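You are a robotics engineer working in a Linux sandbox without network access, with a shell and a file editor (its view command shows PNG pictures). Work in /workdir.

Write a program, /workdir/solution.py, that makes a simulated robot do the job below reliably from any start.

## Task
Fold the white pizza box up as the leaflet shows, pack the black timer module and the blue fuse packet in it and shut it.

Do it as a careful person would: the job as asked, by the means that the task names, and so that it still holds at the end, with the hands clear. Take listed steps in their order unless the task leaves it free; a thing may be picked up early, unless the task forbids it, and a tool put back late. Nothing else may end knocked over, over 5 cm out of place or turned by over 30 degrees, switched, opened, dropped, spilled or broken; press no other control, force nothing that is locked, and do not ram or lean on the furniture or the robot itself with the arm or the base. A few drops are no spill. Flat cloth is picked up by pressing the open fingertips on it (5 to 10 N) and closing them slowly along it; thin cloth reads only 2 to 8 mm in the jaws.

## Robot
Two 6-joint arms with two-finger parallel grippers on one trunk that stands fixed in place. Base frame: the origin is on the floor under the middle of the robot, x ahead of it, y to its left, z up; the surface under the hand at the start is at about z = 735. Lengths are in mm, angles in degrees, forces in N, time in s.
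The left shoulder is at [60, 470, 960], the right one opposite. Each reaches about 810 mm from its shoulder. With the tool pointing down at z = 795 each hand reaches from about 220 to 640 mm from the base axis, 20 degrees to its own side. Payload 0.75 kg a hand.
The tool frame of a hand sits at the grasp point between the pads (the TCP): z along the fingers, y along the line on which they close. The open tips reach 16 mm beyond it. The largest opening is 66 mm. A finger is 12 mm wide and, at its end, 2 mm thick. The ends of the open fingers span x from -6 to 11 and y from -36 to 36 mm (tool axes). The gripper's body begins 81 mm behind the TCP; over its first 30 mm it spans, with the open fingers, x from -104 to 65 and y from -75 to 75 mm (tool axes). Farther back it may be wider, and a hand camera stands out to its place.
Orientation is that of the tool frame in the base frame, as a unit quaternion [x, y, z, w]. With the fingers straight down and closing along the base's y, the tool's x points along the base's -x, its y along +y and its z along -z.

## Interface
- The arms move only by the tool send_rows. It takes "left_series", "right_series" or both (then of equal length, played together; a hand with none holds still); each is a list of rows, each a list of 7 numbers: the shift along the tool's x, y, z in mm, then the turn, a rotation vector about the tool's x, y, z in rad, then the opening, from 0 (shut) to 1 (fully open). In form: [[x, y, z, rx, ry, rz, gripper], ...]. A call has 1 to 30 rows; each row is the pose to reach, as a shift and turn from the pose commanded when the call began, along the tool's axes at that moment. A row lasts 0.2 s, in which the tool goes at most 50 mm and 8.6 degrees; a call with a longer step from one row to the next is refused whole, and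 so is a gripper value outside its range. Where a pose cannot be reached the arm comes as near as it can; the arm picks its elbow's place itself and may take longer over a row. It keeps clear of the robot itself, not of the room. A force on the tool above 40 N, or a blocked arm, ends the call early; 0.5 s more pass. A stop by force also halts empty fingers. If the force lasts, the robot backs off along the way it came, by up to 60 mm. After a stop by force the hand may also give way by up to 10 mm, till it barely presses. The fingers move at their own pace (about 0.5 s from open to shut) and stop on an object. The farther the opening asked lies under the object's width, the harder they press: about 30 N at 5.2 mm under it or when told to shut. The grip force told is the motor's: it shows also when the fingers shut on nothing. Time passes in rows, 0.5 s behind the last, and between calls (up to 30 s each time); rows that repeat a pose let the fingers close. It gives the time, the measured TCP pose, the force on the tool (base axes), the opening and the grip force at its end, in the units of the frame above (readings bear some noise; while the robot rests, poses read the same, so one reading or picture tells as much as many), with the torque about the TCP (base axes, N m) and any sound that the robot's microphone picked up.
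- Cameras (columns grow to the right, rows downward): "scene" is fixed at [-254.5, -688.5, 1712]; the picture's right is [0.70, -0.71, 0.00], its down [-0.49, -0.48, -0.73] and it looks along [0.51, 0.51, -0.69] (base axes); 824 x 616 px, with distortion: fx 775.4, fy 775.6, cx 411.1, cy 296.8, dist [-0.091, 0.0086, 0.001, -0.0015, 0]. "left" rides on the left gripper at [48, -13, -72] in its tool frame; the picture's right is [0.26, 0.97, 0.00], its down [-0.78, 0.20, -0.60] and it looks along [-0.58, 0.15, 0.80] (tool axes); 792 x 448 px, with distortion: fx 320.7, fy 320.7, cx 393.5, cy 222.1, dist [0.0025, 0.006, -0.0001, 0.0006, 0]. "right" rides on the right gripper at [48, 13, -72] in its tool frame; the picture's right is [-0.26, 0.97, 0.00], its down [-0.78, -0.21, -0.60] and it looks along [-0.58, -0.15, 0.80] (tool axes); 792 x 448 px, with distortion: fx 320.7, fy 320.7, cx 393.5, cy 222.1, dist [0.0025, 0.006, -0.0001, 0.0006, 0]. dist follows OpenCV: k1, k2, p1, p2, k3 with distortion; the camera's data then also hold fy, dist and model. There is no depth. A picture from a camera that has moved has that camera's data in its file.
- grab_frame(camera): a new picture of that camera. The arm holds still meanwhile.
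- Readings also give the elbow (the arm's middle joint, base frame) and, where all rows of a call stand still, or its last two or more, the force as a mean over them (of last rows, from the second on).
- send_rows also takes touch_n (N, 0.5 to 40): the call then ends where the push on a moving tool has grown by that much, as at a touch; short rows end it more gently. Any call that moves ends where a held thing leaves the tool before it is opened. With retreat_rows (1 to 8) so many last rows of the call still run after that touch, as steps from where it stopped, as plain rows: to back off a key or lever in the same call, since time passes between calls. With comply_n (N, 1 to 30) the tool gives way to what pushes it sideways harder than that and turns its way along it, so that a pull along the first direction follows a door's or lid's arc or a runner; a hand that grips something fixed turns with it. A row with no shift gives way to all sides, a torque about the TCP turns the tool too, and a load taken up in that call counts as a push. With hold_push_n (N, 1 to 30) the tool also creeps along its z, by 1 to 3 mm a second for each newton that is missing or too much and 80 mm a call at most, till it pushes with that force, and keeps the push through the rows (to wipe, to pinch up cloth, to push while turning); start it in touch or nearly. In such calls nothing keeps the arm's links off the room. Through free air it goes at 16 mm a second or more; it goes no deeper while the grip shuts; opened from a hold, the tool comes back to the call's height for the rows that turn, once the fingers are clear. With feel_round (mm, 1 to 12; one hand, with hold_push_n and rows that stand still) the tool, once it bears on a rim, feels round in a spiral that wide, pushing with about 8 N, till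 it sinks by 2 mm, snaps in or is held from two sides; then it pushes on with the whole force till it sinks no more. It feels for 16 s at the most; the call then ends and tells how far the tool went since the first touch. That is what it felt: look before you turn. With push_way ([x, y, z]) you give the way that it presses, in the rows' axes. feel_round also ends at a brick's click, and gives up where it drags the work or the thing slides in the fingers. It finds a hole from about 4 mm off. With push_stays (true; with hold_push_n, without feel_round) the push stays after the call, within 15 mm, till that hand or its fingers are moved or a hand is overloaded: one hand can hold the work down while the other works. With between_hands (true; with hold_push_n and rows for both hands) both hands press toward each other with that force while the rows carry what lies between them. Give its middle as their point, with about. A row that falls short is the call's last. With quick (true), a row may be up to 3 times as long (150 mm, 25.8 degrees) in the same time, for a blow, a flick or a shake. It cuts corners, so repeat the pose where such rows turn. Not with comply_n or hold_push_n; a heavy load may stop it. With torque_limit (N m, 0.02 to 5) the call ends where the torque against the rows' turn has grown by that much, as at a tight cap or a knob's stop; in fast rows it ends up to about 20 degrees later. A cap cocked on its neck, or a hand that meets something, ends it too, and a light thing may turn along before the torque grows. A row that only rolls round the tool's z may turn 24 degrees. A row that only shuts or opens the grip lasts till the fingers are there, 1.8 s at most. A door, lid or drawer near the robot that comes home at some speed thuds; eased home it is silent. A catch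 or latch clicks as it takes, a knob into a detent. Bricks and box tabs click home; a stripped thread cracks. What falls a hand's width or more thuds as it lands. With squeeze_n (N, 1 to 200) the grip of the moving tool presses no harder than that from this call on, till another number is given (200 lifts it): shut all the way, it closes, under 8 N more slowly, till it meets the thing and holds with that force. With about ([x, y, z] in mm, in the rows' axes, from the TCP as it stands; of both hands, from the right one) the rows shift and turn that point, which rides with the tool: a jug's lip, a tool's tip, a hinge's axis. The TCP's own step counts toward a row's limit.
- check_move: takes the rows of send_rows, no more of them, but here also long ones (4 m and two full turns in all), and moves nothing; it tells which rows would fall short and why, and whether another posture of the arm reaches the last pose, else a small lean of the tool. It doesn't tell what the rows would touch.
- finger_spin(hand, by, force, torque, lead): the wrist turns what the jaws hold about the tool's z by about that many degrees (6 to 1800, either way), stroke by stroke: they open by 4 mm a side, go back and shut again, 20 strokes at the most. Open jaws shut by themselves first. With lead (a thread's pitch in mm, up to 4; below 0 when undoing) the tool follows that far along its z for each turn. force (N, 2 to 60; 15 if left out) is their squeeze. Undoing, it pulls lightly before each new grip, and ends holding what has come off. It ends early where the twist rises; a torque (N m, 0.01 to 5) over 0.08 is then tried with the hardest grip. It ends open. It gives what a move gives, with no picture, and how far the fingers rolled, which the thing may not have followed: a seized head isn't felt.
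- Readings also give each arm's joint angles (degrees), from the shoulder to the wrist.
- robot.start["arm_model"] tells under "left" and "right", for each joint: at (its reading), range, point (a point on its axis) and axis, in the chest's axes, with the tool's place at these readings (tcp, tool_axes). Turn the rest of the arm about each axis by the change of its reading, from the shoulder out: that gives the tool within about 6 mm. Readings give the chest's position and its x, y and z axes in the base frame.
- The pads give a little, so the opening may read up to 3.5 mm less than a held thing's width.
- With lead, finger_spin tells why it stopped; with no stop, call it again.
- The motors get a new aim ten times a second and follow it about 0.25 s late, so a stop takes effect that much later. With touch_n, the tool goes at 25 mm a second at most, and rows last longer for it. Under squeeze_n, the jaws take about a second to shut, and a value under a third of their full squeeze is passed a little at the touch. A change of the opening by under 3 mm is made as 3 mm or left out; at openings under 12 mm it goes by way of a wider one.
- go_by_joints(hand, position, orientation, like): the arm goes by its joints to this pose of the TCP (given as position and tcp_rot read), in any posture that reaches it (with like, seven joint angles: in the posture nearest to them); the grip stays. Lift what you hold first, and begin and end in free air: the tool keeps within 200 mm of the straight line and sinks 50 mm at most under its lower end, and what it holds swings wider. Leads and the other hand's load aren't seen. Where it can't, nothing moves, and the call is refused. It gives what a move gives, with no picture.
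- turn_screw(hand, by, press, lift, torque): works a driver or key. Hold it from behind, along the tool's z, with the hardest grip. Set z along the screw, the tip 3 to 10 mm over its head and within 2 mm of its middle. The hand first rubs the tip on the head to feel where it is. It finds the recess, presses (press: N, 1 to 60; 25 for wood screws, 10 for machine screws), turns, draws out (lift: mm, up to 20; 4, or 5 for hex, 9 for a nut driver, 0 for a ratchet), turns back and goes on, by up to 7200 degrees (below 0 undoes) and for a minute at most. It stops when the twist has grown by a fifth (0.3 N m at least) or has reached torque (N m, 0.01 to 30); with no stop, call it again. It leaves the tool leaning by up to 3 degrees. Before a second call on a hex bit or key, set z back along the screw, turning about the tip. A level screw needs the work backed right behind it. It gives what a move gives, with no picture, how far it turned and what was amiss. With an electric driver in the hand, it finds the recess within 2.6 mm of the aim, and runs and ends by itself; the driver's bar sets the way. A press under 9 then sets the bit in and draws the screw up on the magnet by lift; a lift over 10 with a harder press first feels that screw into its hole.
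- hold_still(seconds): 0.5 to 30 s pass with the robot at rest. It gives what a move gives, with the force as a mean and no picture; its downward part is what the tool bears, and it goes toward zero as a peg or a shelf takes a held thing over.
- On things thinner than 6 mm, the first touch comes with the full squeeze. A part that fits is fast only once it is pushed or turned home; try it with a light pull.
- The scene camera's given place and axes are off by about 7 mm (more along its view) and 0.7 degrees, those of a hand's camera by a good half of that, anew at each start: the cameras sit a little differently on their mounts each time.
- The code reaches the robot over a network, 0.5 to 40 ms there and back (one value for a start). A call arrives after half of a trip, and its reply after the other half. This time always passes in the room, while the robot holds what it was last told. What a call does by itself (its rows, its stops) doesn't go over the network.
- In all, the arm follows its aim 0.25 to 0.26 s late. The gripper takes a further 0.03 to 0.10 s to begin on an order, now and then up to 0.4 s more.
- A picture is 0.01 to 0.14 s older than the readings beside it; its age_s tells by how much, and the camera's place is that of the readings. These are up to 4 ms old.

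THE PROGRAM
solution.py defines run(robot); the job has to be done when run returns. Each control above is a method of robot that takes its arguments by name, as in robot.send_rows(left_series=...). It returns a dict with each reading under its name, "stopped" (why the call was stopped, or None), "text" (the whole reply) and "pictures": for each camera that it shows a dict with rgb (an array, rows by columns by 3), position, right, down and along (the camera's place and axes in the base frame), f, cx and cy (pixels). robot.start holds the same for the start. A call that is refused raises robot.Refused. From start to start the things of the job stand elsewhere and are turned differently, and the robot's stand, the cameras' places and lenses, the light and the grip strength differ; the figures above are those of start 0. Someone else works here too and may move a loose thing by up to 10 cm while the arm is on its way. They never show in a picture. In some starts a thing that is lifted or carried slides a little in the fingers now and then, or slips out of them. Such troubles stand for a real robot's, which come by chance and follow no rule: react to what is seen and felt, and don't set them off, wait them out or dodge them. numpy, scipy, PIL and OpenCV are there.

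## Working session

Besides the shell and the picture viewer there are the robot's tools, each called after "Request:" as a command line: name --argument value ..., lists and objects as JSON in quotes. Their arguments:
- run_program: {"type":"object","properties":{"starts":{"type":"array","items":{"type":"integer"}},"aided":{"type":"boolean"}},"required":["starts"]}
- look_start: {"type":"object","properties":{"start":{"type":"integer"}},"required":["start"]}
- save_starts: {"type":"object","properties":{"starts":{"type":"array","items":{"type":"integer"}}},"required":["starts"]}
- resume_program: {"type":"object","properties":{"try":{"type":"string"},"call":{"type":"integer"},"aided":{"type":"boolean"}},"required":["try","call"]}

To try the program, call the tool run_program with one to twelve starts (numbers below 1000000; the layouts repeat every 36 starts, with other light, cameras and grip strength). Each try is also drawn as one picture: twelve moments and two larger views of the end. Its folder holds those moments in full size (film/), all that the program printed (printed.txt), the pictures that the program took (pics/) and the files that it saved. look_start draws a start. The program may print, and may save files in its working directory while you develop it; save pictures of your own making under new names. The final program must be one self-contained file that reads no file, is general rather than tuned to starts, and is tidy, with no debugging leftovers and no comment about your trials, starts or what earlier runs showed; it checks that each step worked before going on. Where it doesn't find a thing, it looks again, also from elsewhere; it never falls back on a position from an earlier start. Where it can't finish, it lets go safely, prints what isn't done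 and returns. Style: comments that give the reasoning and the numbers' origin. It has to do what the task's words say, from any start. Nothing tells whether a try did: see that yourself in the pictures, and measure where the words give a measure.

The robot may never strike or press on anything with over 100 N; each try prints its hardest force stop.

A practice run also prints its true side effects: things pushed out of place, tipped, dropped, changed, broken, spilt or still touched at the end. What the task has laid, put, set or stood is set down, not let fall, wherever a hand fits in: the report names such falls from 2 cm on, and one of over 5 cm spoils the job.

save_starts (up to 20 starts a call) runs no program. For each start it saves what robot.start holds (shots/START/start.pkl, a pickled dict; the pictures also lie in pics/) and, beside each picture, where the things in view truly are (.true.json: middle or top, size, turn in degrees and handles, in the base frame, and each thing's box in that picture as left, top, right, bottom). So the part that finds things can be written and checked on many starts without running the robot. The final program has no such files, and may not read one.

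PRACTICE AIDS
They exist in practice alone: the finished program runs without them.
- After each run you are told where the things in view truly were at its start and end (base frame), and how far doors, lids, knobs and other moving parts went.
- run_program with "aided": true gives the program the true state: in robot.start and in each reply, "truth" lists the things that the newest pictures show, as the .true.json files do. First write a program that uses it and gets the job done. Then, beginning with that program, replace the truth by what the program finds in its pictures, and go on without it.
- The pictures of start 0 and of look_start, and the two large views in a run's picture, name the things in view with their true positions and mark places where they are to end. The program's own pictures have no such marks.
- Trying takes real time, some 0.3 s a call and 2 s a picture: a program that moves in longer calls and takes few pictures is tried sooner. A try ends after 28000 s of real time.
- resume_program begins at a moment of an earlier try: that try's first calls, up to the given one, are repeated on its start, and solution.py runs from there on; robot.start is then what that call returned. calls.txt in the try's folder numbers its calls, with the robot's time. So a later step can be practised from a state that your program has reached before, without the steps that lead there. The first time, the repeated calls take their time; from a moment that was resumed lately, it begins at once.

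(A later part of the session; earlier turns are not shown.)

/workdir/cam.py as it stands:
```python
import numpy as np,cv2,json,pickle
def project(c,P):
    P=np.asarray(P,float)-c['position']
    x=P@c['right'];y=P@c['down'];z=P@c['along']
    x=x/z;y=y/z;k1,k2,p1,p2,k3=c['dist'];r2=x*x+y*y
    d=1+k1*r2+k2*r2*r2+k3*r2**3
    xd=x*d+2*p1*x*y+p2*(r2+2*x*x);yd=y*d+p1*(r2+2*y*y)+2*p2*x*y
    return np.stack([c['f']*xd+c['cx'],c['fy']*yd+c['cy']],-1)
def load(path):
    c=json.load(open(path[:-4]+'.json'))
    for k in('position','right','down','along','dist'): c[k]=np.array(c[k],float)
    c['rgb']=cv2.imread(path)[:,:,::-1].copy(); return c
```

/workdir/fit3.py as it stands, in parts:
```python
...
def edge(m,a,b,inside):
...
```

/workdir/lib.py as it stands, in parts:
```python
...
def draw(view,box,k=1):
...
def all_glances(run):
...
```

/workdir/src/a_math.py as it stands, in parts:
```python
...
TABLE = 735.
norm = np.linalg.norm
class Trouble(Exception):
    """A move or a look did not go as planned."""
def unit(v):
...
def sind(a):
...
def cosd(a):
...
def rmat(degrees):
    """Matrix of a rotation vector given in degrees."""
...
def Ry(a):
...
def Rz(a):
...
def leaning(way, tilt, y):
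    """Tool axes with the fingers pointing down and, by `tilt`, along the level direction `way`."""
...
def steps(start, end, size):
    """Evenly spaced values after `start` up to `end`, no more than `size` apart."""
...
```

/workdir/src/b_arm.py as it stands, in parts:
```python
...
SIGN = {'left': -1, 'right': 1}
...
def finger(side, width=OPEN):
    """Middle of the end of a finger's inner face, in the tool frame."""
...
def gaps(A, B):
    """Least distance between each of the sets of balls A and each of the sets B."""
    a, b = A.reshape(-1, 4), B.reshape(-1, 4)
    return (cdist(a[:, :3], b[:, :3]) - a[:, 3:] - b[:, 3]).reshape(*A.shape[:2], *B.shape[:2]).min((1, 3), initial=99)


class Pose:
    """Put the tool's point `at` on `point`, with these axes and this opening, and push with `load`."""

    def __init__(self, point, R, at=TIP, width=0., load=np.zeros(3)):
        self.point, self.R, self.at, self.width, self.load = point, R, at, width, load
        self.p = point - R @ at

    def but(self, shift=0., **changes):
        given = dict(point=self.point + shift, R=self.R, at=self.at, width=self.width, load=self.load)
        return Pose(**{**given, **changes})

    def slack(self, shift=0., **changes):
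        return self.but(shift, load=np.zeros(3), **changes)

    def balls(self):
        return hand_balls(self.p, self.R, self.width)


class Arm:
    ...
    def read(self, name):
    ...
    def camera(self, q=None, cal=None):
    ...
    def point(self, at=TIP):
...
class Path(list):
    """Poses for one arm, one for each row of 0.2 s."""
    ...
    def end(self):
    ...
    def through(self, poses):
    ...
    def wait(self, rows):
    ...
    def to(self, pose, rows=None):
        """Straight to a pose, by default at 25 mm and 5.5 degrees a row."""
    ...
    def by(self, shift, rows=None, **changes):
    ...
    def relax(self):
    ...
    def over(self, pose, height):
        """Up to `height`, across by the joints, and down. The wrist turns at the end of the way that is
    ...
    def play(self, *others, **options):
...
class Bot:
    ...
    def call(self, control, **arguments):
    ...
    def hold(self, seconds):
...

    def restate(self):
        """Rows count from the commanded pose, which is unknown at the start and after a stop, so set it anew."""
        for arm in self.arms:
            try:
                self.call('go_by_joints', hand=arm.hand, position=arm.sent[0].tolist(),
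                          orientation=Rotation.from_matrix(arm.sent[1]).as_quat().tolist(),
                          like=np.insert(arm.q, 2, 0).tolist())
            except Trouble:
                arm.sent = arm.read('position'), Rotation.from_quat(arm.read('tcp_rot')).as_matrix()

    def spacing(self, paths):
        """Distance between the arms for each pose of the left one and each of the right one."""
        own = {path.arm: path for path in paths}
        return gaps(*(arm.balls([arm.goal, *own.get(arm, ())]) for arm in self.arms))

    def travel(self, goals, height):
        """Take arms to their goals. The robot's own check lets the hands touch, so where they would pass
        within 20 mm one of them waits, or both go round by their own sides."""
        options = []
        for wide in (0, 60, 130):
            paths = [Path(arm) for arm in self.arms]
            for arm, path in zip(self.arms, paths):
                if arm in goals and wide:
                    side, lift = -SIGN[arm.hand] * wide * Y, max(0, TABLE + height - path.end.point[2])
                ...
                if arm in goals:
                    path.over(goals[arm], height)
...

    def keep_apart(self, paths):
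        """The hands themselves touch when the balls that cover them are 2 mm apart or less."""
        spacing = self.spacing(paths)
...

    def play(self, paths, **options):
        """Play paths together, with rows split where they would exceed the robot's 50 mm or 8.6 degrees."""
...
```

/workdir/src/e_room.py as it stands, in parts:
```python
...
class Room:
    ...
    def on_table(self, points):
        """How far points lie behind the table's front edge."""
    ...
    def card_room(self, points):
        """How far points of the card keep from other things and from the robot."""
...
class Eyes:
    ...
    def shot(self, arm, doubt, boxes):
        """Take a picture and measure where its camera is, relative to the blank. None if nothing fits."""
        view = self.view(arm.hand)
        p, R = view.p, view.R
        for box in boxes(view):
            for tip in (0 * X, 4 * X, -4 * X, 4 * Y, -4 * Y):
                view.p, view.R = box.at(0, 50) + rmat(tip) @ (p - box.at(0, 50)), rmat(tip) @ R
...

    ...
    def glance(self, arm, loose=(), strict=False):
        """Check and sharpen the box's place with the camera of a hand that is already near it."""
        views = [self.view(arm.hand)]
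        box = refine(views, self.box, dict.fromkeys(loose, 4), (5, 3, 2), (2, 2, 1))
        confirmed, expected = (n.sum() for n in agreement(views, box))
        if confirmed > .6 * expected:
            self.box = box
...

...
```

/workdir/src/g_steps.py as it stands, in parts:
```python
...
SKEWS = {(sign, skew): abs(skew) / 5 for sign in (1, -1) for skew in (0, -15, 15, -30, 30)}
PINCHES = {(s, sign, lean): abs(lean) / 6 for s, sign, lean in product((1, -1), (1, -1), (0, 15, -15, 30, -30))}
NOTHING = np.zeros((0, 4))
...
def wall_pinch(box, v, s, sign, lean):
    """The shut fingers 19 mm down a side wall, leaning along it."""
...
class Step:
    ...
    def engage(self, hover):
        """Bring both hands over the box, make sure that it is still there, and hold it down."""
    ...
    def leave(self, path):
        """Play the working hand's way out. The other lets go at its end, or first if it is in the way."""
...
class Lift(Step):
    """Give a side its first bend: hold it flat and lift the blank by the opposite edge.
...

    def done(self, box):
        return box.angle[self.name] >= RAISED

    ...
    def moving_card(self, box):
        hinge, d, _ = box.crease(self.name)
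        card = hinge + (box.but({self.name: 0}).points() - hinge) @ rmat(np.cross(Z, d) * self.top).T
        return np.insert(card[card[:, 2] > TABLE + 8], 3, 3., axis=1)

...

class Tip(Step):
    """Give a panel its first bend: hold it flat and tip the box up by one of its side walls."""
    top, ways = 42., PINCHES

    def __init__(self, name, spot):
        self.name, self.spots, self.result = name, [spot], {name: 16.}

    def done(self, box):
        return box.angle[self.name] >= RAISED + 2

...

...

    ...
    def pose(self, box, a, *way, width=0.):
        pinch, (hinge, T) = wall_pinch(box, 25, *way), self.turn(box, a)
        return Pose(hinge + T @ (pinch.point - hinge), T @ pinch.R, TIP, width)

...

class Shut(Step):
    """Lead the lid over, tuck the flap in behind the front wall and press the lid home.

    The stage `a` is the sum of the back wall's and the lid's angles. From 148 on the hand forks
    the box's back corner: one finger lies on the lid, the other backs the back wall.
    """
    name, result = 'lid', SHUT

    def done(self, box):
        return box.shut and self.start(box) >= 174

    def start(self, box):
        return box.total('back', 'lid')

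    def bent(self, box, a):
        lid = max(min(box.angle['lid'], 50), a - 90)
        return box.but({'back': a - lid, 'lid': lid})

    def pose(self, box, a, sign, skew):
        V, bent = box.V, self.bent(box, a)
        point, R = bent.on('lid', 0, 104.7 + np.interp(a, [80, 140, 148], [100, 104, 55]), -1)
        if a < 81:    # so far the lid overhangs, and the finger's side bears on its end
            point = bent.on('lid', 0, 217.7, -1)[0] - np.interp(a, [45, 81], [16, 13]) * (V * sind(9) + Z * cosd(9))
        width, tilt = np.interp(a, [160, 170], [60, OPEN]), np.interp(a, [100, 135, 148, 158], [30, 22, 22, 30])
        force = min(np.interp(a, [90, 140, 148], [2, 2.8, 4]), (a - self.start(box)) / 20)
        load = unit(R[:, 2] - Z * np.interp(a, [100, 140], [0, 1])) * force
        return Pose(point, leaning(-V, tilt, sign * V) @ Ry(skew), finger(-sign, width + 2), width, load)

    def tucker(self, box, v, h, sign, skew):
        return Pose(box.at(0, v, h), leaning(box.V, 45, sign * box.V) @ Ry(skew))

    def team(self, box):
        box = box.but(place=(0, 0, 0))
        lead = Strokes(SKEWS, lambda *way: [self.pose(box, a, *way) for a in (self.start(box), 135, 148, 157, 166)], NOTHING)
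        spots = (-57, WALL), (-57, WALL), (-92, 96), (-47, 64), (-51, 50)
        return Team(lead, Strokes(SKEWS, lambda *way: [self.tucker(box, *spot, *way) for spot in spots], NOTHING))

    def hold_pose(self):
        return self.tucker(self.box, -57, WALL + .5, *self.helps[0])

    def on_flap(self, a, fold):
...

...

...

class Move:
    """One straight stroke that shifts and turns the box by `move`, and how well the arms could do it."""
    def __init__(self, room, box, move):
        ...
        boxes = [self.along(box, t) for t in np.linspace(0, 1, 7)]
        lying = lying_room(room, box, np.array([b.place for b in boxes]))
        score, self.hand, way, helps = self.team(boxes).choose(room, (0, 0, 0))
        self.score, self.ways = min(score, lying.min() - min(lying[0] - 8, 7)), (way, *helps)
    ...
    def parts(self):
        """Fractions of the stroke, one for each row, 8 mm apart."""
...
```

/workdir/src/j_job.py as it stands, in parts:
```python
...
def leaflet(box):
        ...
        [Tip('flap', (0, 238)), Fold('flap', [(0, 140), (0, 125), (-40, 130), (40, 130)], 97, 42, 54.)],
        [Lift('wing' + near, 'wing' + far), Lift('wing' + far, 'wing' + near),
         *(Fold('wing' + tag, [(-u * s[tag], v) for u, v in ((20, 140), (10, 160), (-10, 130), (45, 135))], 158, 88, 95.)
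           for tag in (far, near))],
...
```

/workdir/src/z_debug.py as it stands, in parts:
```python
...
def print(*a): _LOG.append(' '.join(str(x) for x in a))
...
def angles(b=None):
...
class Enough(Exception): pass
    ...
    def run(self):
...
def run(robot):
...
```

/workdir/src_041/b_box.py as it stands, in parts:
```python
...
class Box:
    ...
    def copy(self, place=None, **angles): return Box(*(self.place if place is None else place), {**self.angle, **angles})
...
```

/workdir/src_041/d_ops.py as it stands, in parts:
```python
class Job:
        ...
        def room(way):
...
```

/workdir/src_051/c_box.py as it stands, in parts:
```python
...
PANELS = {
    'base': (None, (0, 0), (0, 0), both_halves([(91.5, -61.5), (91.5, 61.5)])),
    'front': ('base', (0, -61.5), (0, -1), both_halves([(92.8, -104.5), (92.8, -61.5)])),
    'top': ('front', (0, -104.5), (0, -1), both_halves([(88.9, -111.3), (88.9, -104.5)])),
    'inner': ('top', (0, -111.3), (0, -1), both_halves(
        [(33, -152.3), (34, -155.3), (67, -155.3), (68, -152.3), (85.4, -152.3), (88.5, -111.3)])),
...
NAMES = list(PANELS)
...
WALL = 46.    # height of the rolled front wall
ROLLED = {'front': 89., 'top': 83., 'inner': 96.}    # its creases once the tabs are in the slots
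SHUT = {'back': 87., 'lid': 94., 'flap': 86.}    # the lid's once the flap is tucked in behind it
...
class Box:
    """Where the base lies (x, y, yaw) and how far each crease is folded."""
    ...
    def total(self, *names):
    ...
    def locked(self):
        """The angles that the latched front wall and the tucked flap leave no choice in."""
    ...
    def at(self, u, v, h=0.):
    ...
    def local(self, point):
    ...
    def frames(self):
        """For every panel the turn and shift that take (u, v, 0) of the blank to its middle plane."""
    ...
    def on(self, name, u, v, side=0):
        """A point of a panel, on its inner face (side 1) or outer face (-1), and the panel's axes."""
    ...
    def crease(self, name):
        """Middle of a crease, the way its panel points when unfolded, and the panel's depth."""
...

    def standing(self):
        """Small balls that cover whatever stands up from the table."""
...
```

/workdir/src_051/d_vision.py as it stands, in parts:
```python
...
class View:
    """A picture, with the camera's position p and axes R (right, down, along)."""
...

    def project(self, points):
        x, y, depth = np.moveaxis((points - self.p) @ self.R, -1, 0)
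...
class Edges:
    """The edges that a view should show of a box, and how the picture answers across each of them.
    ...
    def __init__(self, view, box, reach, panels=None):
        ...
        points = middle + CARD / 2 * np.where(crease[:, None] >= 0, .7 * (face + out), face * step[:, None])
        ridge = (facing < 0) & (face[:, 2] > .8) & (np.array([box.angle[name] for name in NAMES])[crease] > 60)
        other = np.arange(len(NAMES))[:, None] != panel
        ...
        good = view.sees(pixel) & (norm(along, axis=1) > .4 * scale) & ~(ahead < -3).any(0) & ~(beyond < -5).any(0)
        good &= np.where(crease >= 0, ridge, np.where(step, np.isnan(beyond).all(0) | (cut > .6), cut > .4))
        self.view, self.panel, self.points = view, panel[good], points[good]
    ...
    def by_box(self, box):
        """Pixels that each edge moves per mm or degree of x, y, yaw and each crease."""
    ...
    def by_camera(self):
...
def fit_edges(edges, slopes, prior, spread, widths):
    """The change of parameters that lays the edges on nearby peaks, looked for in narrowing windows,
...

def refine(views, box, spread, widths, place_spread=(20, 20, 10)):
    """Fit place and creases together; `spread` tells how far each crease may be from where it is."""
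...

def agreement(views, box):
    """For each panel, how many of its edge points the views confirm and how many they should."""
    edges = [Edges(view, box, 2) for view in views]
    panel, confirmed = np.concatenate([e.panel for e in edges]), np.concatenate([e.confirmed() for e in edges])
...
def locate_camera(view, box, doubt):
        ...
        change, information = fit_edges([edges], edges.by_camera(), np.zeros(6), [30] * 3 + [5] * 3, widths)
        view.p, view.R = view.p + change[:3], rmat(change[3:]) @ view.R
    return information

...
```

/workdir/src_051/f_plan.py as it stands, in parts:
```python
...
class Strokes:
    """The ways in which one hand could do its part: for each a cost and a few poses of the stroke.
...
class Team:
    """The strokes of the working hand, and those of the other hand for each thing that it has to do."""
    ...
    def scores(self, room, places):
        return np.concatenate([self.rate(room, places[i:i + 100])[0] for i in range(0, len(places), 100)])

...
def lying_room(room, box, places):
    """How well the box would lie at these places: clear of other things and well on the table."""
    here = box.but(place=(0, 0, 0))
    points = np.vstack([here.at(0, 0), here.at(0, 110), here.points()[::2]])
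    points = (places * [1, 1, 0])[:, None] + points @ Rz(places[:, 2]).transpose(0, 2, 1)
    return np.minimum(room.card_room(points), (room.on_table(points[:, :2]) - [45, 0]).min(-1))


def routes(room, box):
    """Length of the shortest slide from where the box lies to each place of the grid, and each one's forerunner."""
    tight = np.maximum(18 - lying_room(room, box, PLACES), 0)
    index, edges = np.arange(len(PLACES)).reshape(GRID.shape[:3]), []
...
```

```bash
cd /workdir && f(){ ./py tmp/t20.py 051_start$1 $2 $3 s | sed 's/send_ //; s/ ls[0-9]*//; s/ rs[0-9]*//; s/ lf[0-9]*//; s/  */ /g; s/\[ /[/g' | cut -c1-200; echo; }; f 1 309 319; f 1 326 335; f 28 366 376;  f 6 0 0 2>/dev/null
```

```text
309 hold_ 0/0 t721 | [39.2 128.1 2.3] w0 F[6. -1.4 26.9] | [2.3 186. 30.8] w66 F[2.2 0.3 -3. ] bw-0 l0 llw1 rlw1
310 11/11 t724 | [37.8 128.2 57.6] w0 F[-0.2 0.7 -0.9] | [2.4 208. 80.9] w66 F[0.4 0.7 -2.1] bw-0 l0 llw1 rlw1
311 30/30 t730 | [114.9 60.6 268.1] w66 F[-1.3 0.5 -0.6] | [-23.4 156.7 228.9] w66 F[0.5 -0.5 -1.9] bw-0 l0 llw1 rlw1
312 22/22 t735 | [114.6 59.8 269.4] w66 F[-1.6 -0.1 -1. ] | [-120.8 183.4 330.3] w66 F[1.2 -0.5 -1.9] bw-0 l0 rlw1
313 grab_ 0/0 t735 | [114.6 59.8 269.4] w66 F[-1.6 -0.1 -1. ] | [-120.8 183.4 330.3] w66 F[1.2 -0.5 -1.9] bw-0 l0 rlw1
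314 grab_ 0/0 t735 | [114.6 59.8 269.4] w66 F[-1.6 -0.1 -1. ] | [-120.8 183.4 330.3] w66 F[1.2 -0.5 -1.9] bw-0 l0 rlw1
315 30/30 t743 | [92.6 171.8 41.7] w66 F[-0.5 -0.4 2. ] | [-107.5 157. 98.1] w0 F[-0.6 -0.2 1.3] bw-0 l0 llw1 rlw1
316 6/6 t744 | [92.5 172.7 41.8] w66 F[0.8 -0.3 1. ] | [-108. 172.2 24.3] w0 F[-0.2 1.1 0.8] bw-0 l0 llw1 rlw1
317 grab_ 0/0 t744 | [92.5 172.7 41.8] w66 F[0.8 -0.3 1. ] | [-108. 172.2 24.3] w0 F[-0.2 1.1 0.8] bw-0 l0 llw1 rlw1
318 0/6 t746 | [93.1 172.6 41.3] w66 F[0.3 0.2 0.7] | [-107.8 175.3 2.5] w0 F[-1.1 1.8 19.9] bw-0 l0 llw-0 rlw1
319 grab_ 0/0 t746 | [93.1 172.6 41.3] w66 F[0.3 0.2 0.7] | [-107.8 175.3 2.5] w0 F[-1.1 1.8 19.9] bw-0 l0 llw-0 rlw1

326 1/0 t753 | [85.9 174.6 8.1] w66 F[3.5 1.1 -2.4] | [-109.3 175.2 2.2] w0 F[-0.8 1.5 20.5] bw-0 l0 llw0 rlw0
327 1/0 t754 | [86. 174.3 9.9] w66 F[4.6 -0.3 -3. ] | [-109.3 175.2 2.2] w0 F[-0.2 1. 21.6] bw-0 l0 llw1 rlw0
328 22/0 t758 | [13.5 169.1 168.6] w66 F[4. -0. -0.3] | [-109.3 175.2 2.2] w0 F[-0.5 0.5 21.1] bw-0 l0 llw-0 rlw1
329 15/15 t762 | [103.3 173.3 89.4] w66 F[0.1 0.4 -2.3] | [-106.5 172.6 62.4] w0 F[0.9 0.3 -2.1] bw-0 l0 llw-0 rlw1
330 22/22 t767 | [77.5 13.8 264.6] w66 F[5.9 0.8 -2. ] | [-41.1 275.3 270.4] w66 F[0.2 -4.5 0.2] bw-0 l0 llw-0
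331 grab_ 0/0 t767 | [77.5 13.8 264.6] w66 F[5.9 0.8 -2. ] | [-41.1 275.3 270.4] w66 F[0.2 -4.5 0.2] bw-0 l0
332 grab_ 0/0 t767 | [77.5 13.8 264.6] w66 F[5.9 0.8 -2. ] | [-41.1 275.3 270.4] w66 F[0.2 -4.5 0.2] bw-0 l0
333 30/30 t774 | [73.2 163.8 89.7] w66 F[-0.4 0.2 1.5] | [-108.7 156.3 25.5] w0 F[0.1 -0.9 0.5] bw-0 l0 llw-0 rlw1
334 4/4 t776 | [93.4 172.6 40.5] w66 F[-1.6 0. 1. ] | [-108.8 157. 25. ] w0 F[0.5 -0.3 1.1] bw-0 l0 llw-0 rlw1
335 grab_ 0/0 t776 | [93.4 172.6 40.5] w66 F[-1.6 0. 1. ] | [-108.8 157. 25. ] w0 F[0.5 -0.3 1.1] bw-0 l0 llw-0 rlw1

366 0/2 t847 | [106.6 189.7 2.2] w0 F[0.7 4. 22.6] | [-96.7 174.4 14.5] w66 F[-0.5 0.2 0.4] bw-0 l0 llw1 rlw-0
367 0/1 t848 | [106.5 188.9 2.6] w0 F[1.6 3.8 21.7] | [-95.7 174.9 14.7] w66 F[-4.2 0.6 1.7] bw-0 l0 llw1 rlw-0
368 0/1 t849 | [106.5 188.9 2.6] w0 F[2.3 3.9 20.5] | [-92.8 174.3 16.5] w66 F[0.1 -0.3 -1.2] bw-0 l0 llw1 rlw-0
369 0/1 t850 | [106.5 188.9 2.6] w0 F[0.7 4.6 22.2] | [-93.8 174.1 15.8] w66 F[4.5 -0.1 -2.5] bw-0 l0 llw1 rlw-0
370 0/8 t852 | [107.3 189.1 2.6] w0 F[1.4 4.9 22. ] | [-87.8 173.4 5.6] w66 F[-14.2 -0.9 4. ] bw-0 l0 llw-0 rlw-0
371 0/1 t853 | [107.3 189.1 2.6] w0 F[2.1 6. 22.5] | [-87.4 173.4 6. ] w66 F[-9. -0.4 -2.7] bw-0 l0 llw-0 rlw0
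372 0/1 t854 | [107.3 189.1 2.6] w0 F[0.9 4.4 23. ] | [-87.3 173.4 7.3] w66 F[-4.4 -1.3 -1.6] bw-0 l0 llw-0 rlw0
373 0/1 t854 | [107.3 189.1 2.6] w0 F[2.5 5.9 22.7] | [-87.7 173.4 8.9] w66 F[-3.6 -1. -2.8] bw-0 l0 llw-0 rlw1
374 0/22 t859 | [107.1 189.1 2.2] w0 F[1.6 4.7 22.7] | [-15.5 174. 167.4] w66 F[-5.1 -0.6 -0.5] bw-0 l0 llw1 rlw-0
375 15/15 t863 | [107.9 183.6 64.4] w0 F[1.6 0.2 -2.3] | [-104.5 174.2 87.3] w66 F[0.5 -0.1 -2.4] bw-0 l0 llw1 rlw-0
376 30/30 t870 | [121. 163. 324.3] w66 F[-0.1 -0.3 -2.4] | [-100.7 35.3 210.3] w66 F[-5. 1.4 -0.7] bw-0 l0 llw1
```

```bash
cd /workdir && cat > tmp/ed.py <<'E'
def sub(f,a,b):
    s=open('/workdir/src/'+f).read();assert s.count(a)==1,(f,s.count(a),a[:60]);open('/workdir/src/'+f,'w').write(s.replace(a,b))
def between(f,a,z,b):
    s=open('/workdir/src/'+f).read();assert s.count(a)==1,(f,s.count(a),a[:60]);i=s.index(a);j=s.index(z,i+len(a)) if z else len(s);open('/workdir/src/'+f,'w').write(s[:i]+b+s[j:])
E
cat > tmp/e1.py <<'E'
from ed import *
between('b_arm.py',"    a, b = A.reshape(-1, 4), B.reshape(-1, 4)\n","\n\nclass Pose",'''    b = B.reshape(-1, 4)
    return np.array([((cdist(a[:, :3], b[:, :3]) - a[:, 3:]).min(0) - b[:, 3]).reshape(B.shape[:2]).min(1, initial=99) for a in A])
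''')
between('b_arm.py',"    def restate(self):","    def spacing",'''    def restate(self):
        """Rows count from the commanded pose, which is unknown at the start and after a stop, so set it anew.
        A stop meanwhile resets both arms again."""
        for _ in range(4):
            stopped = False
            for arm in self.arms:
                try:
                    stopped |= bool(self.call('go_by_joints', hand=arm.hand, position=arm.sent[0].tolist(),
                                              orientation=Rotation.from_matrix(arm.sent[1]).as_quat().tolist(),
                                              like=np.insert(arm.q, 2, 0).tolist()).get('stopped'))
                except Trouble:
                    arm.sent = arm.read('position'), Rotation.from_quat(arm.read('tcp_rot')).as_matrix()
            if not stopped:
                return

''')
between('b_arm.py',"    def travel(self, goals, height):","    def keep_apart",'''    def routes(self, goals, height):
        """Ways for arms to their goals, the quickest first, each with the least distance between the arms.
        One arm may wait for the other, or both may go round by their own sides."""
        for wide in (0, 60, 130):
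            paths = [Path(arm) for arm in self.arms]
            for arm, path in zip(self.arms, paths):
                if arm in goals and wide:
                    side, lift = -SIGN[arm.hand] * wide * Y, max(0, TABLE + height - path.end.point[2])
                    path.by(Z * lift).by(side).over(goals[arm].slack(side + Z * max(0, TABLE + height - goals[arm].point[2])), height)
                if arm in goals:
                    path.over(goals[arm], height)
            spacing, rows = self.spacing(paths), np.arange(sum(map(len, paths)) + 1)
            for waits in ((0, 0), (7, 0), (0, 7), (len(paths[1]), 0), (0, len(paths[0]))):
                least = spacing[tuple(np.clip(rows - wait, 0, len(path)) for wait, path in zip(waits, paths))].min()
                yield (least - min(20, spacing[0, 0] - 1, spacing[-1, -1] - 1),
                       [Path(path.arm).wait(wait).through(path).wait(1) for wait, path in zip(waits, paths) if path])

    def travel(self, goals, height):
        """Take arms to their goals in free air, 20 mm apart if they can: the robot's own check lets the hands touch."""
        options = []
        for spare, paths in self.routes(goals, height):
            options.append((spare, paths))
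            if spare > 0:
                break
        self.play(max(options, key=lambda option: option[0])[1])
        if any(norm(arm.point(arm.goal.at) - arm.goal.point) > 10 for arm in goals):
            self.restate()

''')
sub('b_arm.py','''each with the least distance between the arms.
        One arm''','''each with the room that it has to spare.
        One arm''')
sub('f_plan.py',"places[i:i + 100])[0] for i in range(0, len(places), 100)])","places[i:i + 30])[0] for i in range(0, len(places), 30)])")
between('f_plan.py',"    here = box.but(place=(0, 0, 0))\n    points = np.vstack","\n\ndef routes",'''    here = box.but(place=(0, 0, 0))
    points, scores = np.vstack([here.at(0, 0), here.at(0, 110), here.rim()]), []
    for some in np.array_split(places, len(places) // 500 + 1):
        placed = (some * [1, 1, 0])[:, None] + points @ Rz(some[:, 2]).transpose(0, 2, 1)
        scores += [*np.minimum(room.card_room(placed), (room.on_table(placed[:, :2]) - [45, 0]).min(-1))]
    return np.array(scores)
''')
sub('c_box.py',"    def standing(self):",'''    def rim(self):
        """The corners of all panels, and points 15 mm apart at most between them."""
        rings = (t + np.array(PANELS[name][3]) @ R[:, :2].T for name, R, t in zip(NAMES, *self.frames()))
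        return np.vstack([np.linspace(a, b, int(norm(b - a) / 15) + 1, False)
                          for ring in rings for a, b in zip(ring, np.roll(ring, -1, 0))])

    def standing(self):''')
sub('d_vision.py',"        good &= np.where(crease >= 0, ridge,","        ridge &= scale < 1.4    # from nearer by, the rounding is too wide to make an edge\n        good &= np.where(crease >= 0, ridge,")
between('d_vision.py',"def refine(","\n\ndef agreement",'''def refine(views, box, spread, widths, place_spread=(20, 20, 10), sway=np.zeros((0, 6))):
    """Fit place and creases together. `spread` tells how far each crease may be from where it is,
    and the rows of `sway` how far the cameras may be shifted and turned."""
    box, spread = box.but(box.locked()), {**spread, **dict.fromkeys(box.locked(), .01)}
    expected = np.array([*box.place, *(box.angle[name] for name in NAMES[1:]), *[0] * len(sway)])
    state, spread = expected.copy(), [*place_spread, *(spread.get(name, 1.5) for name in NAMES[1:]), *[1] * len(sway)]
    for window in (widths, (1, .7)):
        edges = [Edges(view, box, 2 * widths[0] + 2) for view in views]
        slopes = np.vstack([np.hstack([e.by_box(box), e.by_camera() @ sway.T]) for e in edges])
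        change = fit_edges(edges, slopes, expected - state, spread, window)[0]
        state += change
        box = Box(state[:3], zip(NAMES[1:], state[3:]))
        for view in views:
            view.move(change[len(NAMES) + 2:] @ sway)
    return box
''')
sub('d_vision.py',"        view.p, view.R = view.p + change[:3], rmat(change[3:]) @ view.R\n","        view.move(change)\n")
sub('d_vision.py',"    def project(self, points):",'''    def move(self, change):
        self.p, self.R = self.p + change[:3], rmat(change[3:]) @ self.R

    def project(self, points):''')
sub('d_vision.py',"\n\ndef agreement",'''

def refine_close(view, box, loose, fingertip):
    """The same for a close view. In a cramped posture the hand may be tipped by a degree about its fingertips."""
    tips = [[*np.radians(np.cross(axis, view.p - fingertip)), *axis] for axis in (.6 * X, .6 * Y)]
    return refine([view], box, dict.fromkeys(loose, 4), (9, 6, 4, 2.5), (2, 2, 1), np.array([[*Z, 0, 0, 0], *tips]))


def agreement''')
between('e_room.py',"        views = [self.view(arm.hand)]\n        box = refine(","        if confirmed > .6",'''        view = self.view(arm.hand)
        box = refine_close(view, self.box, loose, arm.point())
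        confirmed, expected = (n.sum() for n in agreement([view], box))
''')
E
(cd tmp && python3 e1.py) && cat > tmp/t37.py <<'E'
from lib import *
from multiprocessing import Pool
def one(run):
  out=[]
  for n,v,arm,b,loose,t in all_glances(run):
    loose=loose[0] if loose else ();w=b.local(arm.point())*[1,1,0]
    f=refine_close(v,b,loose,arm.point());c,e=(x.sum() for x in agreement([v],f))
    err=lambda x:x.at(*w)-t.at(*w)
    da=lambda x:max([abs(x.angle[k]-t.angle[k]) for k in loose if k not in ROLLED]+[0])
    # moved box
    al=[]
    for sh in ((12,0,0),(0,-15,0),(30,30,0),(0,0,12)):
        v2=View(v.picture,*arm.camera());f2=refine_close(v2,b.but(place=b.place+sh),loose,arm.point());c2,e2=(x.sum() for x in agreement([v2],f2));al.append(e2>15 and c2<.45*e2 or norm(err(f2))<3)
    out.append((run[4:],n,c,e,norm(err(b)),norm(err(f)),da(b),da(f),*al))
  return out
with Pool(2) as p: R=sum(p.map(one,sys.argv[1:]),[])
A=np.array([r[2:] for r in R],float);ok=A[:,0]>.6*A[:,1]
print(len(A),'accepted',ok.mean(),'alarms',((A[:,1]>15)&(A[:,0]<.45*A[:,1])).sum(),'few',(A[:,1]<=15).sum(),'err before/after',A[ok,2:6].mean(0),np.percentile(A[ok,2:6],95,axis=0),'detect',A[:,6:].mean(0)*100)
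for r,a in zip(R,A):
    if a[1]>15 and a[0]<.6*a[1] or a[0]>.6*a[1] and (a[3]>3 or a[5]>6): print(r[:2],a[:6])
E
OMP_NUM_THREADS=1 ./py tmp/t37.py 051_start{1,5,6,9,10,28,8}
```

```text
380 accepted 0.8710526315789474 alarms 15 few 51 err before/after [0.9 1.  0.2 0.2] [1.8 2.1 1.6 1.3] detect [42.6 43.9 87.9 90.8]
('start1', 97) [49.  52.   1.3  3.2  0.   0. ]
('start1', 217) [ 7.  20.   0.9  0.9  0.   0. ]
('start1', 276) [40.  69.   1.2  1.   0.   0. ]
('start1', 309) [35.  61.   1.3  0.9  2.7  3. ]
('start1', 325) [37.  65.   0.7  0.3  1.5  2. ]
('start1', 342) [55.  92.   0.   0.8  2.7  1.1]
('start1', 352) [12.  32.   1.5  2.7  0.   0. ]
('start1', 359) [15.  30.   1.8  0.9  0.   0. ]
('start1', 373) [34.  63.   1.   1.6  1.7  0.9]
('start1', 463) [11.  19.   1.4  0.9  0.   0. ]
('start5', 222) [ 7.  16.   1.9  1.2  0.   0. ]
('start5', 297) [46.  83.   0.5  1.3  1.9  2.1]
('start5', 314) [45.  78.   0.1  1.3  2.5  1.1]
('start5', 324) [22.  48.   1.4  1.3  0.   0. ]
('start5', 345) [35.  67.   1.5  1.6  3.4  1.3]
('start6', 353) [36.  62.   1.7  1.1  2.6  2.6]
('start6', 370) [47.  82.   1.1  1.3  3.8  2. ]
('start6', 381) [14.  38.   1.2  1.   0.   0. ]
('start6', 417) [45.  83.   0.9  1.   1.8  1.7]
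('start6', 429) [43.  85.   1.4  0.8  0.   0. ]
('start6', 544) [17.  31.   0.2  0.9  0.   0. ]
('start9', 308) [23.  48.   0.3  0.3  0.   0. ]
('start9', 314) [21.  64.   0.5  0.9  0.   0. ]
('start9', 452) [24.  42.   0.7  1.8  0.   0. ]
('start10', 232) [ 9.  21.   0.6  0.2  0.   0. ]
('start10', 283) [39.  73.   0.9  0.9  0.   0. ]
('start10', 355) [44.  77.   0.6  1.4  3.   1.7]
('start10', 363) [ 9.  33.   0.4  0.2  0.   0. ]
('start10', 369) [11.  41.   1.1  0.6  0.   0. ]
('start28', 323) [48.  93.   1.1  1.4  0.   0. ]
('start28', 342) [30.  73.   2.   1.9  1.1  1.1]
('start28', 355) [18.  69.   1.2  1.1  0.   0. ]
('start28', 363) [19.  67.   1.3  1.   0.   0. ]
('start28', 365) [48.  83.   0.9  1.4  2.6  2.3]
('start28', 410) [19.  65.   0.9  0.4  0.   0. ]
('start28', 420) [27.  56.   1.4  1.3  1.4  0.7]
('start28', 435) [40.  68.   1.5  1.4  1.4  1.6]
('start28', 597) [11.  25.   0.7  0.4  0.   0. ]
('start8', 361) [49.  84.   1.3  0.8  4.1  3.1]
('start8', 392) [31.  71.   1.3  1.8  0.7  1.7]
('start8', 441) [43.  78.   1.1  1.8  1.6  1.9]
('start8', 539) [ 9.  16.   0.1  0.4  0.   0. ]
('start8', 554) [12.  21.   1.   0.9  0.   0. ]
('start8', 573) [15.  19.  13.8 14.2  0.   0. ]
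('start8', 587) [ 4. 18. 22. 21.  0.  0.]
```

```bash
cd /workdir && cat > tmp/t38.py <<'E'
from lib import *
ims=[]
for a in sys.argv[1:]:
    run,m=a.split(':')
    for n,v,arm,b,loose,t in all_glances(run):
        if n==int(m):
            f=refine_close(v,b,loose[0] if loose else (),arm.point());c,e=agreement([v],f);print(a,{NAMES[i]:f'{c[i]:.0f}/{e[i]}' for i in np.flatnonzero(e)});ims.append(draw(v,f))
cv2.imwrite('tmp/o.png',np.vstack([np.hstack(ims[i:i+2]) for i in range(0,len(ims),2)]))
E
./py tmp/t38.py 051_start28:355 051_start9:314 051_start10:363 051_start1:217
```

```text
051_start28:355 {'top': '0/50', 'back': '1/1', 'lid': '2/3', 'back ear-': '6/6', 'wing+': '9/9'}
051_start9:314 {'top': '6/46', 'back': '0/1', 'lid': '3/3', 'back ear-': '4/6', 'wing+': '8/8'}
051_start10:363 {'base': '1/1', 'top': '0/24', 'back': '1/1', 'back ear+': '7/7'}
051_start1:217 {'base': '3/4', 'front': '0/7', 'top': '0/1', 'inner': '0/1', 'front ear-': '1/4', 'front ear+': '3/3'}
```

View /workdir/tmp/o.png

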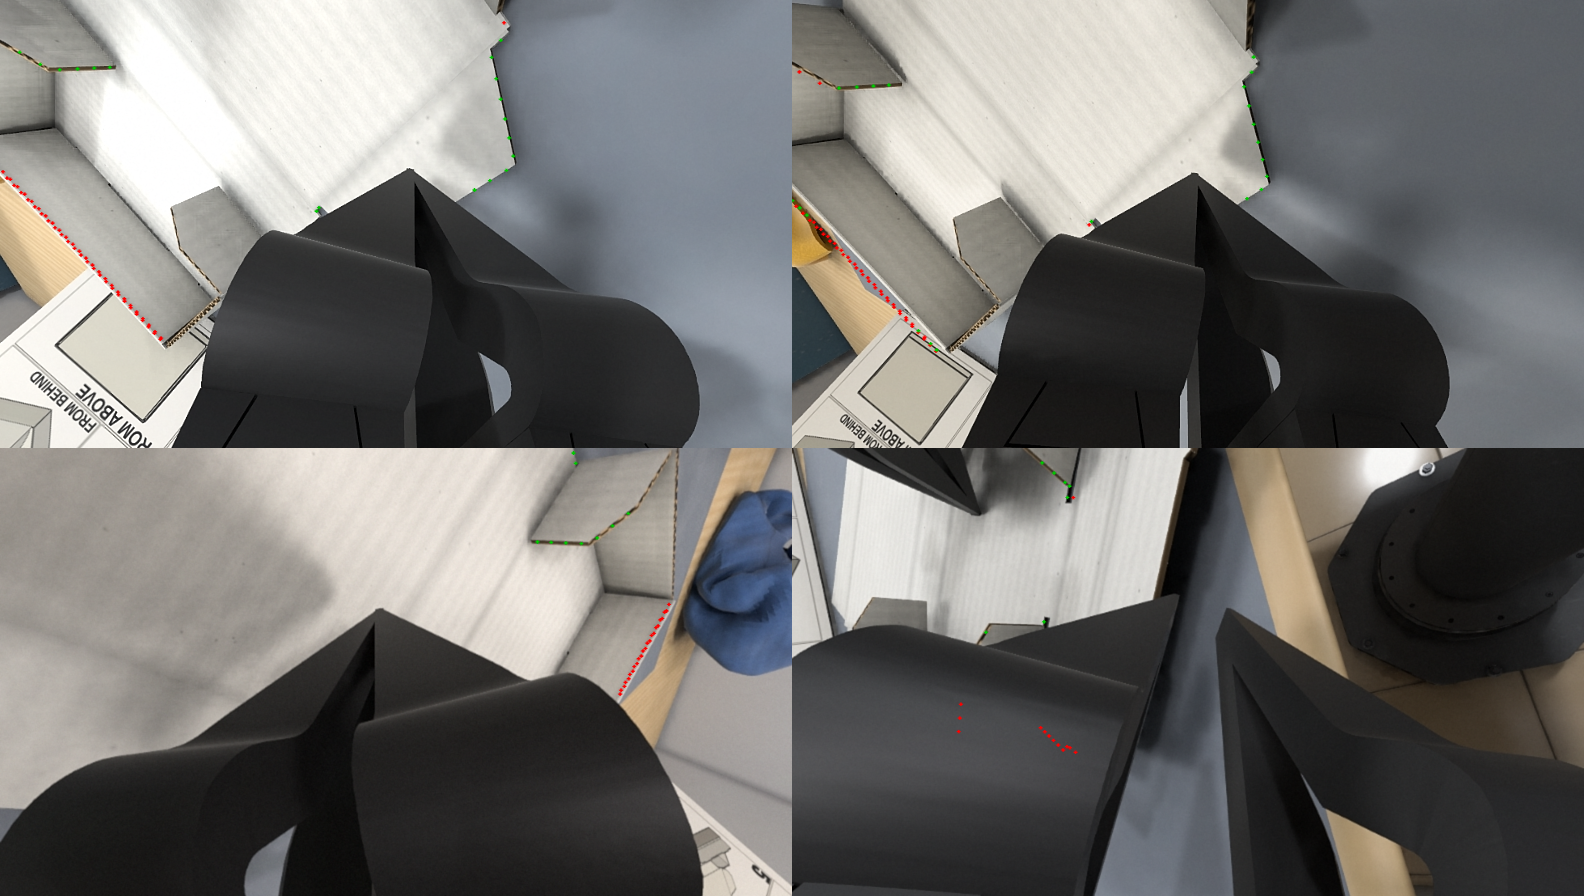

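```bash
cd /workdir && cat > tmp/e2.py <<'E'
from ed import *
sub('d_vision.py',"        ridge &= scale < 1.4    # from nearer by, the rounding is too wide to make an edge\n","")
sub('d_vision.py',"ridge = (facing < 0) &","ridge = (facing < -.55) &")
between('g_steps.py',"class Tip(Step):","    def done",'''class Tip(Step):
    """Give a panel its first bend: hold it flat and tip the box up by one of its side walls."""
    top = 42.

    def __init__(self, name, spot):
        self.name, self.spots, self.result = name, [spot], {name: 16.}
        self.ways = {way: cost for way, cost in PINCHES.items() if way[0] * spot[0] <= 0}

''')
sub('g_steps.py',"""        hinge, d, _ = box.crease(self.name)
        return hinge, rmat(np.cross(Z, d) * a)
""",'''        """The box tips about the crease or, for a wing, about the edge of the base 6 mm beyond it."""
        hinge, d, _ = box.crease(self.name)
        return hinge + 6 * box.U * (d @ box.U), rmat(np.cross(Z, d) * a)
''')
sub('g_steps.py',"wall_pinch(box, 25, *way), self.turn","wall_pinch(box, self.along, *way), self.turn")
sub('g_steps.py',"    def __init__(self, name, spot):\n        self.name, self.spots, self.result = name, [spot], {name: 16.}","    def __init__(self, name, spot, along=25):\n        self.name, self.spots, self.along, self.result = name, [spot], along, {name: 16.}")
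sub('j_job.py',"""        [Lift('wing' + near, 'wing' + far), Lift('wing' + far, 'wing' + near),
""","""        [*(Tip('wing' + tag, (106 * s[tag], 175), 0) for tag in (near, far)),
""")
sub('j_job.py',"158, 88, 95.","161, 88, 97.")
between('g_steps.py',"class Shut(Step):","class Move:",'''class Shut(Step):
    """Lead the lid over, tuck the flap in behind the front wall and press the lid home.

    The stage `a` is the sum of the back wall's and the lid's angles. From 150 on the hand forks
    the box's back corner: one finger lies on the lid, the other backs the back wall.
    """
    name, result = 'lid', SHUT

    def done(self, box):
        return box.shut and self.start(box) >= 174

    def start(self, box):
        return box.total('back', 'lid')

    def bent(self, box, a):
        lid = max(min(box.angle['lid'], 50), a - 90)
        return box.but({'back': a - lid, 'lid': lid})

    def pose(self, box, a, sign, skew):
        V, bent = box.V, self.bent(box, a)
        point, R = bent.on('lid', 0, 104.7 + np.interp(a, [80, 140, 146, 149], [100, 104, 54, 43.5]), -1)
        if a < 81:    # so far the lid overhangs, and the finger's side bears on its end
            point = bent.on('lid', 0, 217.7, -1)[0] - np.interp(a, [45, 81], [16, 13]) * (V * sind(9) + Z * cosd(9))
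        # The second finger comes down 5 mm behind the corner, and only then closes in on the wall.
        width, tilt = np.interp(a, [149, 150], [60, 54]), np.interp(a, [100, 135, 146, 149, 165, 181], [30, 22, 22, 40, 33, 31])
        force = min(np.interp(a, [90, 140, 149], [2, 2.8, 4.5]), (a - self.start(box)) / 20)
        load = unit(R[:, 2] - Z * np.interp(a, [100, 140], [0, 1])) * force
        return Pose(point, leaning(-V, tilt, sign * V) @ Ry(skew), finger(-sign, width + 2), width, load)

    def tucker(self, box, v, h, sign, skew):
        return Pose(box.at(0, v, h), leaning(box.V, 45, sign * box.V) @ Ry(skew))

    def team(self, box):
        box = box.but(place=(0, 0, 0))
        lead = Strokes(SKEWS, lambda *way: [self.pose(box, a, *way) for a in (self.start(box), 135, 146, 150, 156, 166)], NOTHING)
        spots = (-57, WALL), (-57, WALL), (-57, WALL), (-92, 100), (-47, 68), (-51, 50)
        return Team(lead, Strokes(SKEWS, lambda *way: [self.tucker(box, *spot, *way) for spot in spots], NOTHING))

    def hold_pose(self):
        return self.tucker(self.box, -57, WALL + .5, *self.helps[0])

    def on_flap(self, a, fold):
        """The tucking fingertip 24 mm down the flap, whose crease takes 0.09 N for each degree beyond its rest."""
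        point, R = self.bent(self.box, a).but({'flap': fold}).on('flap', 0, 241.7, -1)
        return self.hold_pose().but(point=point, load=R[:, 2] * .09 * max(fold - 52, 0))

    def steer(self, goals, within, rounds):
        """Bring soft arms to their goals against the card, adding 0.35 N for each mm that they are short."""
        for _ in range(rounds):
            self.bot.play([Path(arm).to(goal.but(load=goal.load + self.extra[arm]), 2) for arm, goal in goals.items()])
            short = {arm: goal.point - arm.point(goal.at) for arm, goal in goals.items()}
            for arm in goals:
                short[arm] -= self.box.U * (self.box.U @ short[arm])
                self.extra[arm] = np.clip(self.extra[arm] + .35 * short[arm], -5, 5)
            print('    steer', *(x @ self.box.R[:, 1:] for arm in goals for x in (short[arm], self.extra[arm])))
            if max(map(norm, short.values())) < within:
                break
        return max(map(norm, short.values()))

    def tuck(self):
        """The flap's edge passes the front wall from 98 degrees on, while the lid is 19 degrees open or more.
        The fingertip sticks to the card, so its track sets both the flap's and the lid's angle."""
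        arm, helper, V = self.arm, self.helper, self.box.V
        self.extra = {arm: np.zeros(3), helper: np.zeros(3)}
        Path(helper).relax().by(Z * 7, 2).wait(1).by(Z * 40 - V * 38).to(self.on_flap(150, 15).slack(Z * 6 - V * 10)).play()
        self.steer({arm: self.at(150), helper: self.on_flap(150, 15)}, 1.5, 4)
        self.eyes.view(helper.hand)
        for a, fold in (*np.linspace((150, 40), (155, 104), 6), (159, 103), (163, 102), (166, 101)):
            tip, lid = self.on_flap(a, fold), self.at(a)
            lid = lid.but(load=lid.load - V * (V @ tip.load))
            # A fingertip that has to push much harder than reckoned is too near the crease or on the flap's edge.
            if self.steer({arm: lid, helper: tip}, 2.5, 4 if fold > 100 else 2) > 6 or self.extra[helper] @ V > 4.9:
                raise Trouble('the flap did not go in')
        Path(helper).relax().by(Z * 5 - V * 25).play(Path(arm).to(self.at(168), 2))
        self.eyes.view(helper.hand)

    def run(self):
        arm, V = self.arm, self.box.V
        self.engage(self.at(self.start(self.box)).slack(V * 22 + Z * 20))
        start = self.start(self.box)
        Path(arm).to(self.at(start), 3).play()
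        if not self.box.shut:
            Path(arm).through(map(self.at, (*steps(start, 140, 4), *steps(140, 146, 1), *steps(146, 150, .7)))).play()
            self.tuck()
        path = Path(arm).through(self.at(a).but(load=-7 * Z) for a in (170, 174, 178, 181))
        path.to(path.end.but(load=-16 * Z), 4).play()
        self.bot.hold(10)
        self.leave(Path(arm).relax().by(Z * 8 + V * 4, 3).by(Z * 45 + V * 12, 5))


''')
sub('g_steps.py',"""        lying = lying_room(room, box, np.array([b.place for b in boxes]))
""","""        lying = lying_room(room, box, box.place + np.outer([0, *self.parts()], move))
""")
E
(cd tmp && python3 e2.py) && OMP_NUM_THREADS=1 ./py tmp/t37.py 051_start{1,5,6,9,10,28,8} | cut -c1-150 && OMP_NUM_THREADS=1 ./py tmp/t36.py | paste - - | cut -c1-120 | grep -E "routes|roll|raise|fold side|end"
```

```text
380 accepted 0.9736842105263158 alarms 3 few 46 err before/after [0.9 1.  0.3 0.2] [1.8 1.9 2.3 1.6] detect [41.1 43.4 90.5 90. ]
('start1', 97) [49.  52.   1.3  3.2  0.   0. ]
('start1', 217) [ 7.  20.   0.9  0.9  0.   0. ]
('start5', 222) [ 7.  16.   1.9  1.2  0.   0. ]
('start10', 232) [ 9.  21.   0.6  0.2  0.   0. ]
('start28', 597) [23.  41.   0.7  1.7  0.   0. ]
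('start8', 573) [23.  29.  13.8 14.   0.   0. ]
('start8', 587) [14.  28.  22.  21.2  0.   0. ]
('start8', 589) [11.  19.  22.  22.8  0.   0. ]
base 111	routes 18 MB 0.3 s
fold side- team 6 MB 0.4 s	   scores 45 MB 0.9 s
fold side+ team 6 MB 0.4 s	   scores 45 MB 0.9 s
roll front team 7 MB 1.0 s	   scores 43 MB 1.1 s
raise back team 6 MB 0.7 s	   scores 45 MB 0.9 s
room 7 MB 0.6 s	end 471
```

```bash
cd /workdir && ls tmp/room_*.pkl | tr '\n' ' '; time OMP_NUM_THREADS=1 ./py tmp/t5.py 051_1 051_28 051_8 051_3 2>&1 | tr '\n' ' ' | sed 's/  */ /g; s/==/\n==/g'
```

```text
tmp/room_17.pkl tmp/room_33.pkl 
== 051_1 [457. 61.2 -21.5] 272 [ 396. -220.] Slide(8)->[380 20 -60] Slide(10)->[ 380 20 -100] liftside-=18r liftside+=20l foldside-=12l foldside+=11r earfrontear+=5r earfrontear-=8l earbackear-=7l earbackear+=10r tipfront=5r Draw(19)->[ 400 80 -130] rollfront=0l Draw(9)->[ 400 120 -170] Draw(17)->[ 400 140 -200] tipflap=17l foldflap=8r tipwing-=4l Draw(23)->[ 380 160 -170] tipwing+=15l foldwing+=8r Draw(17)->[ 400 100 -210] foldwing-=11r Draw(13)->[ 460 60 -250] Draw(5)->[ 440 0 -310] Draw(16)->[ 400 -40 -330] raiseback=8l packtimermod=13r packfusepack=4r shutlid=8l [36 s] 
== 051_28 [391. 117.5 167.8] 221 [ 380. -260.] Slide(5)->[400 100 210] Slide(13)->[380 80 220] liftside+=9l liftside-=13r foldside+=4r foldside-=5l earfrontear-=14l Draw(13)->[400 100 210] earfrontear+=8l earbackear+=8r Draw(13)->[380 120 220] Draw(1)->[360 120 230] Draw(5)->[360 140 270] earbackear-=5l Draw(8)->[360 160 280] Draw(1)->[380 120 310] tipfront=8l Draw(17)->[380 20 320] rollfront=1r Draw(8)->[380 -60 360] Draw(13)->[400 -80 370] tipflap=8r foldflap=7l tipwing+=4r Draw(8)->[360 -60 350] Draw(8)->[320 -40 330] tipwing-=17r Draw(15)->[300 -40 290] foldwing-=9l Draw(12)->[320 -40 350] Draw(7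)->[320 -40 360] Draw(3)->[340 -60 370] foldwing+=7l raiseback=9l packtimermod=17r packfusepack=10r shutlid=10l [34 s] 
== 051_8 [441.1 47.4 -2.5] 322 [ 452. -220.] Slide(8)->[440 40 -50] Slide(10)->[400 20 -70] liftside-=7r liftside+=13l foldside-=9l foldside+=6r earfrontear+=10r Draw(9)->[400 40 -20] Draw(13)->[400 20 0] earfrontear-=13r earbackear-=15l Draw(13)->[420 80 40] earbackear+=10l Draw(13)->[400 60 -10] tipfront=9l Draw(9)->[400 20 -50] Draw(16)->[420 0 -60] rollfront=-1r Draw(11)->[420 0 10] Draw(13)->[460 -40 30] tipflap=8r foldflap=5l Draw(12)->[420 -40 -30] tipwing-=7r Draw(11)->[ 420 60 -120] tipwing+=11l Draw(13)->[ 400 160 -170] foldwing+=9r Draw(24)->[ 440 120 -220] foldwing-=11r Draw(7)->[ 460 20 -300] Draw(11)->[ 400 -40 -330] raiseback=8l packtimermod=13r packfusepack=4r shutlid=8l [60 s] 
== 051_3 [380. 10.9 -5.5] 270 [ 428. -276.] Slide(9)->[380 20 -70] Slide(10)->[380 0 -90] liftside-=18r liftside+=19l foldside-=12l foldside+=6r earfrontear+=5r earfrontear-=5l earbackear-=8l earbackear+=8r tipfront=3l Draw(18)->[380 -20 -50] rollfront=2r Draw(5)->[400 -80 20] tipflap=15r foldflap=6l Draw(11)->[360 -60 -20] tipwing-=12r tipwing+=5r Draw(11)->[380 -60 20] foldwing+=8l Draw(4)->[460 -40 70] Draw(11)->[460 -40 90] foldwing-=9r Draw(7)->[420 -40 40] Draw(22)->[400 -40 30] raiseback=8l packtimermod=13r packfusepack=4r shutlid=8l [51 s] 
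real	1m37.893s
user	2m57.239s
sys	0m5.093s
```

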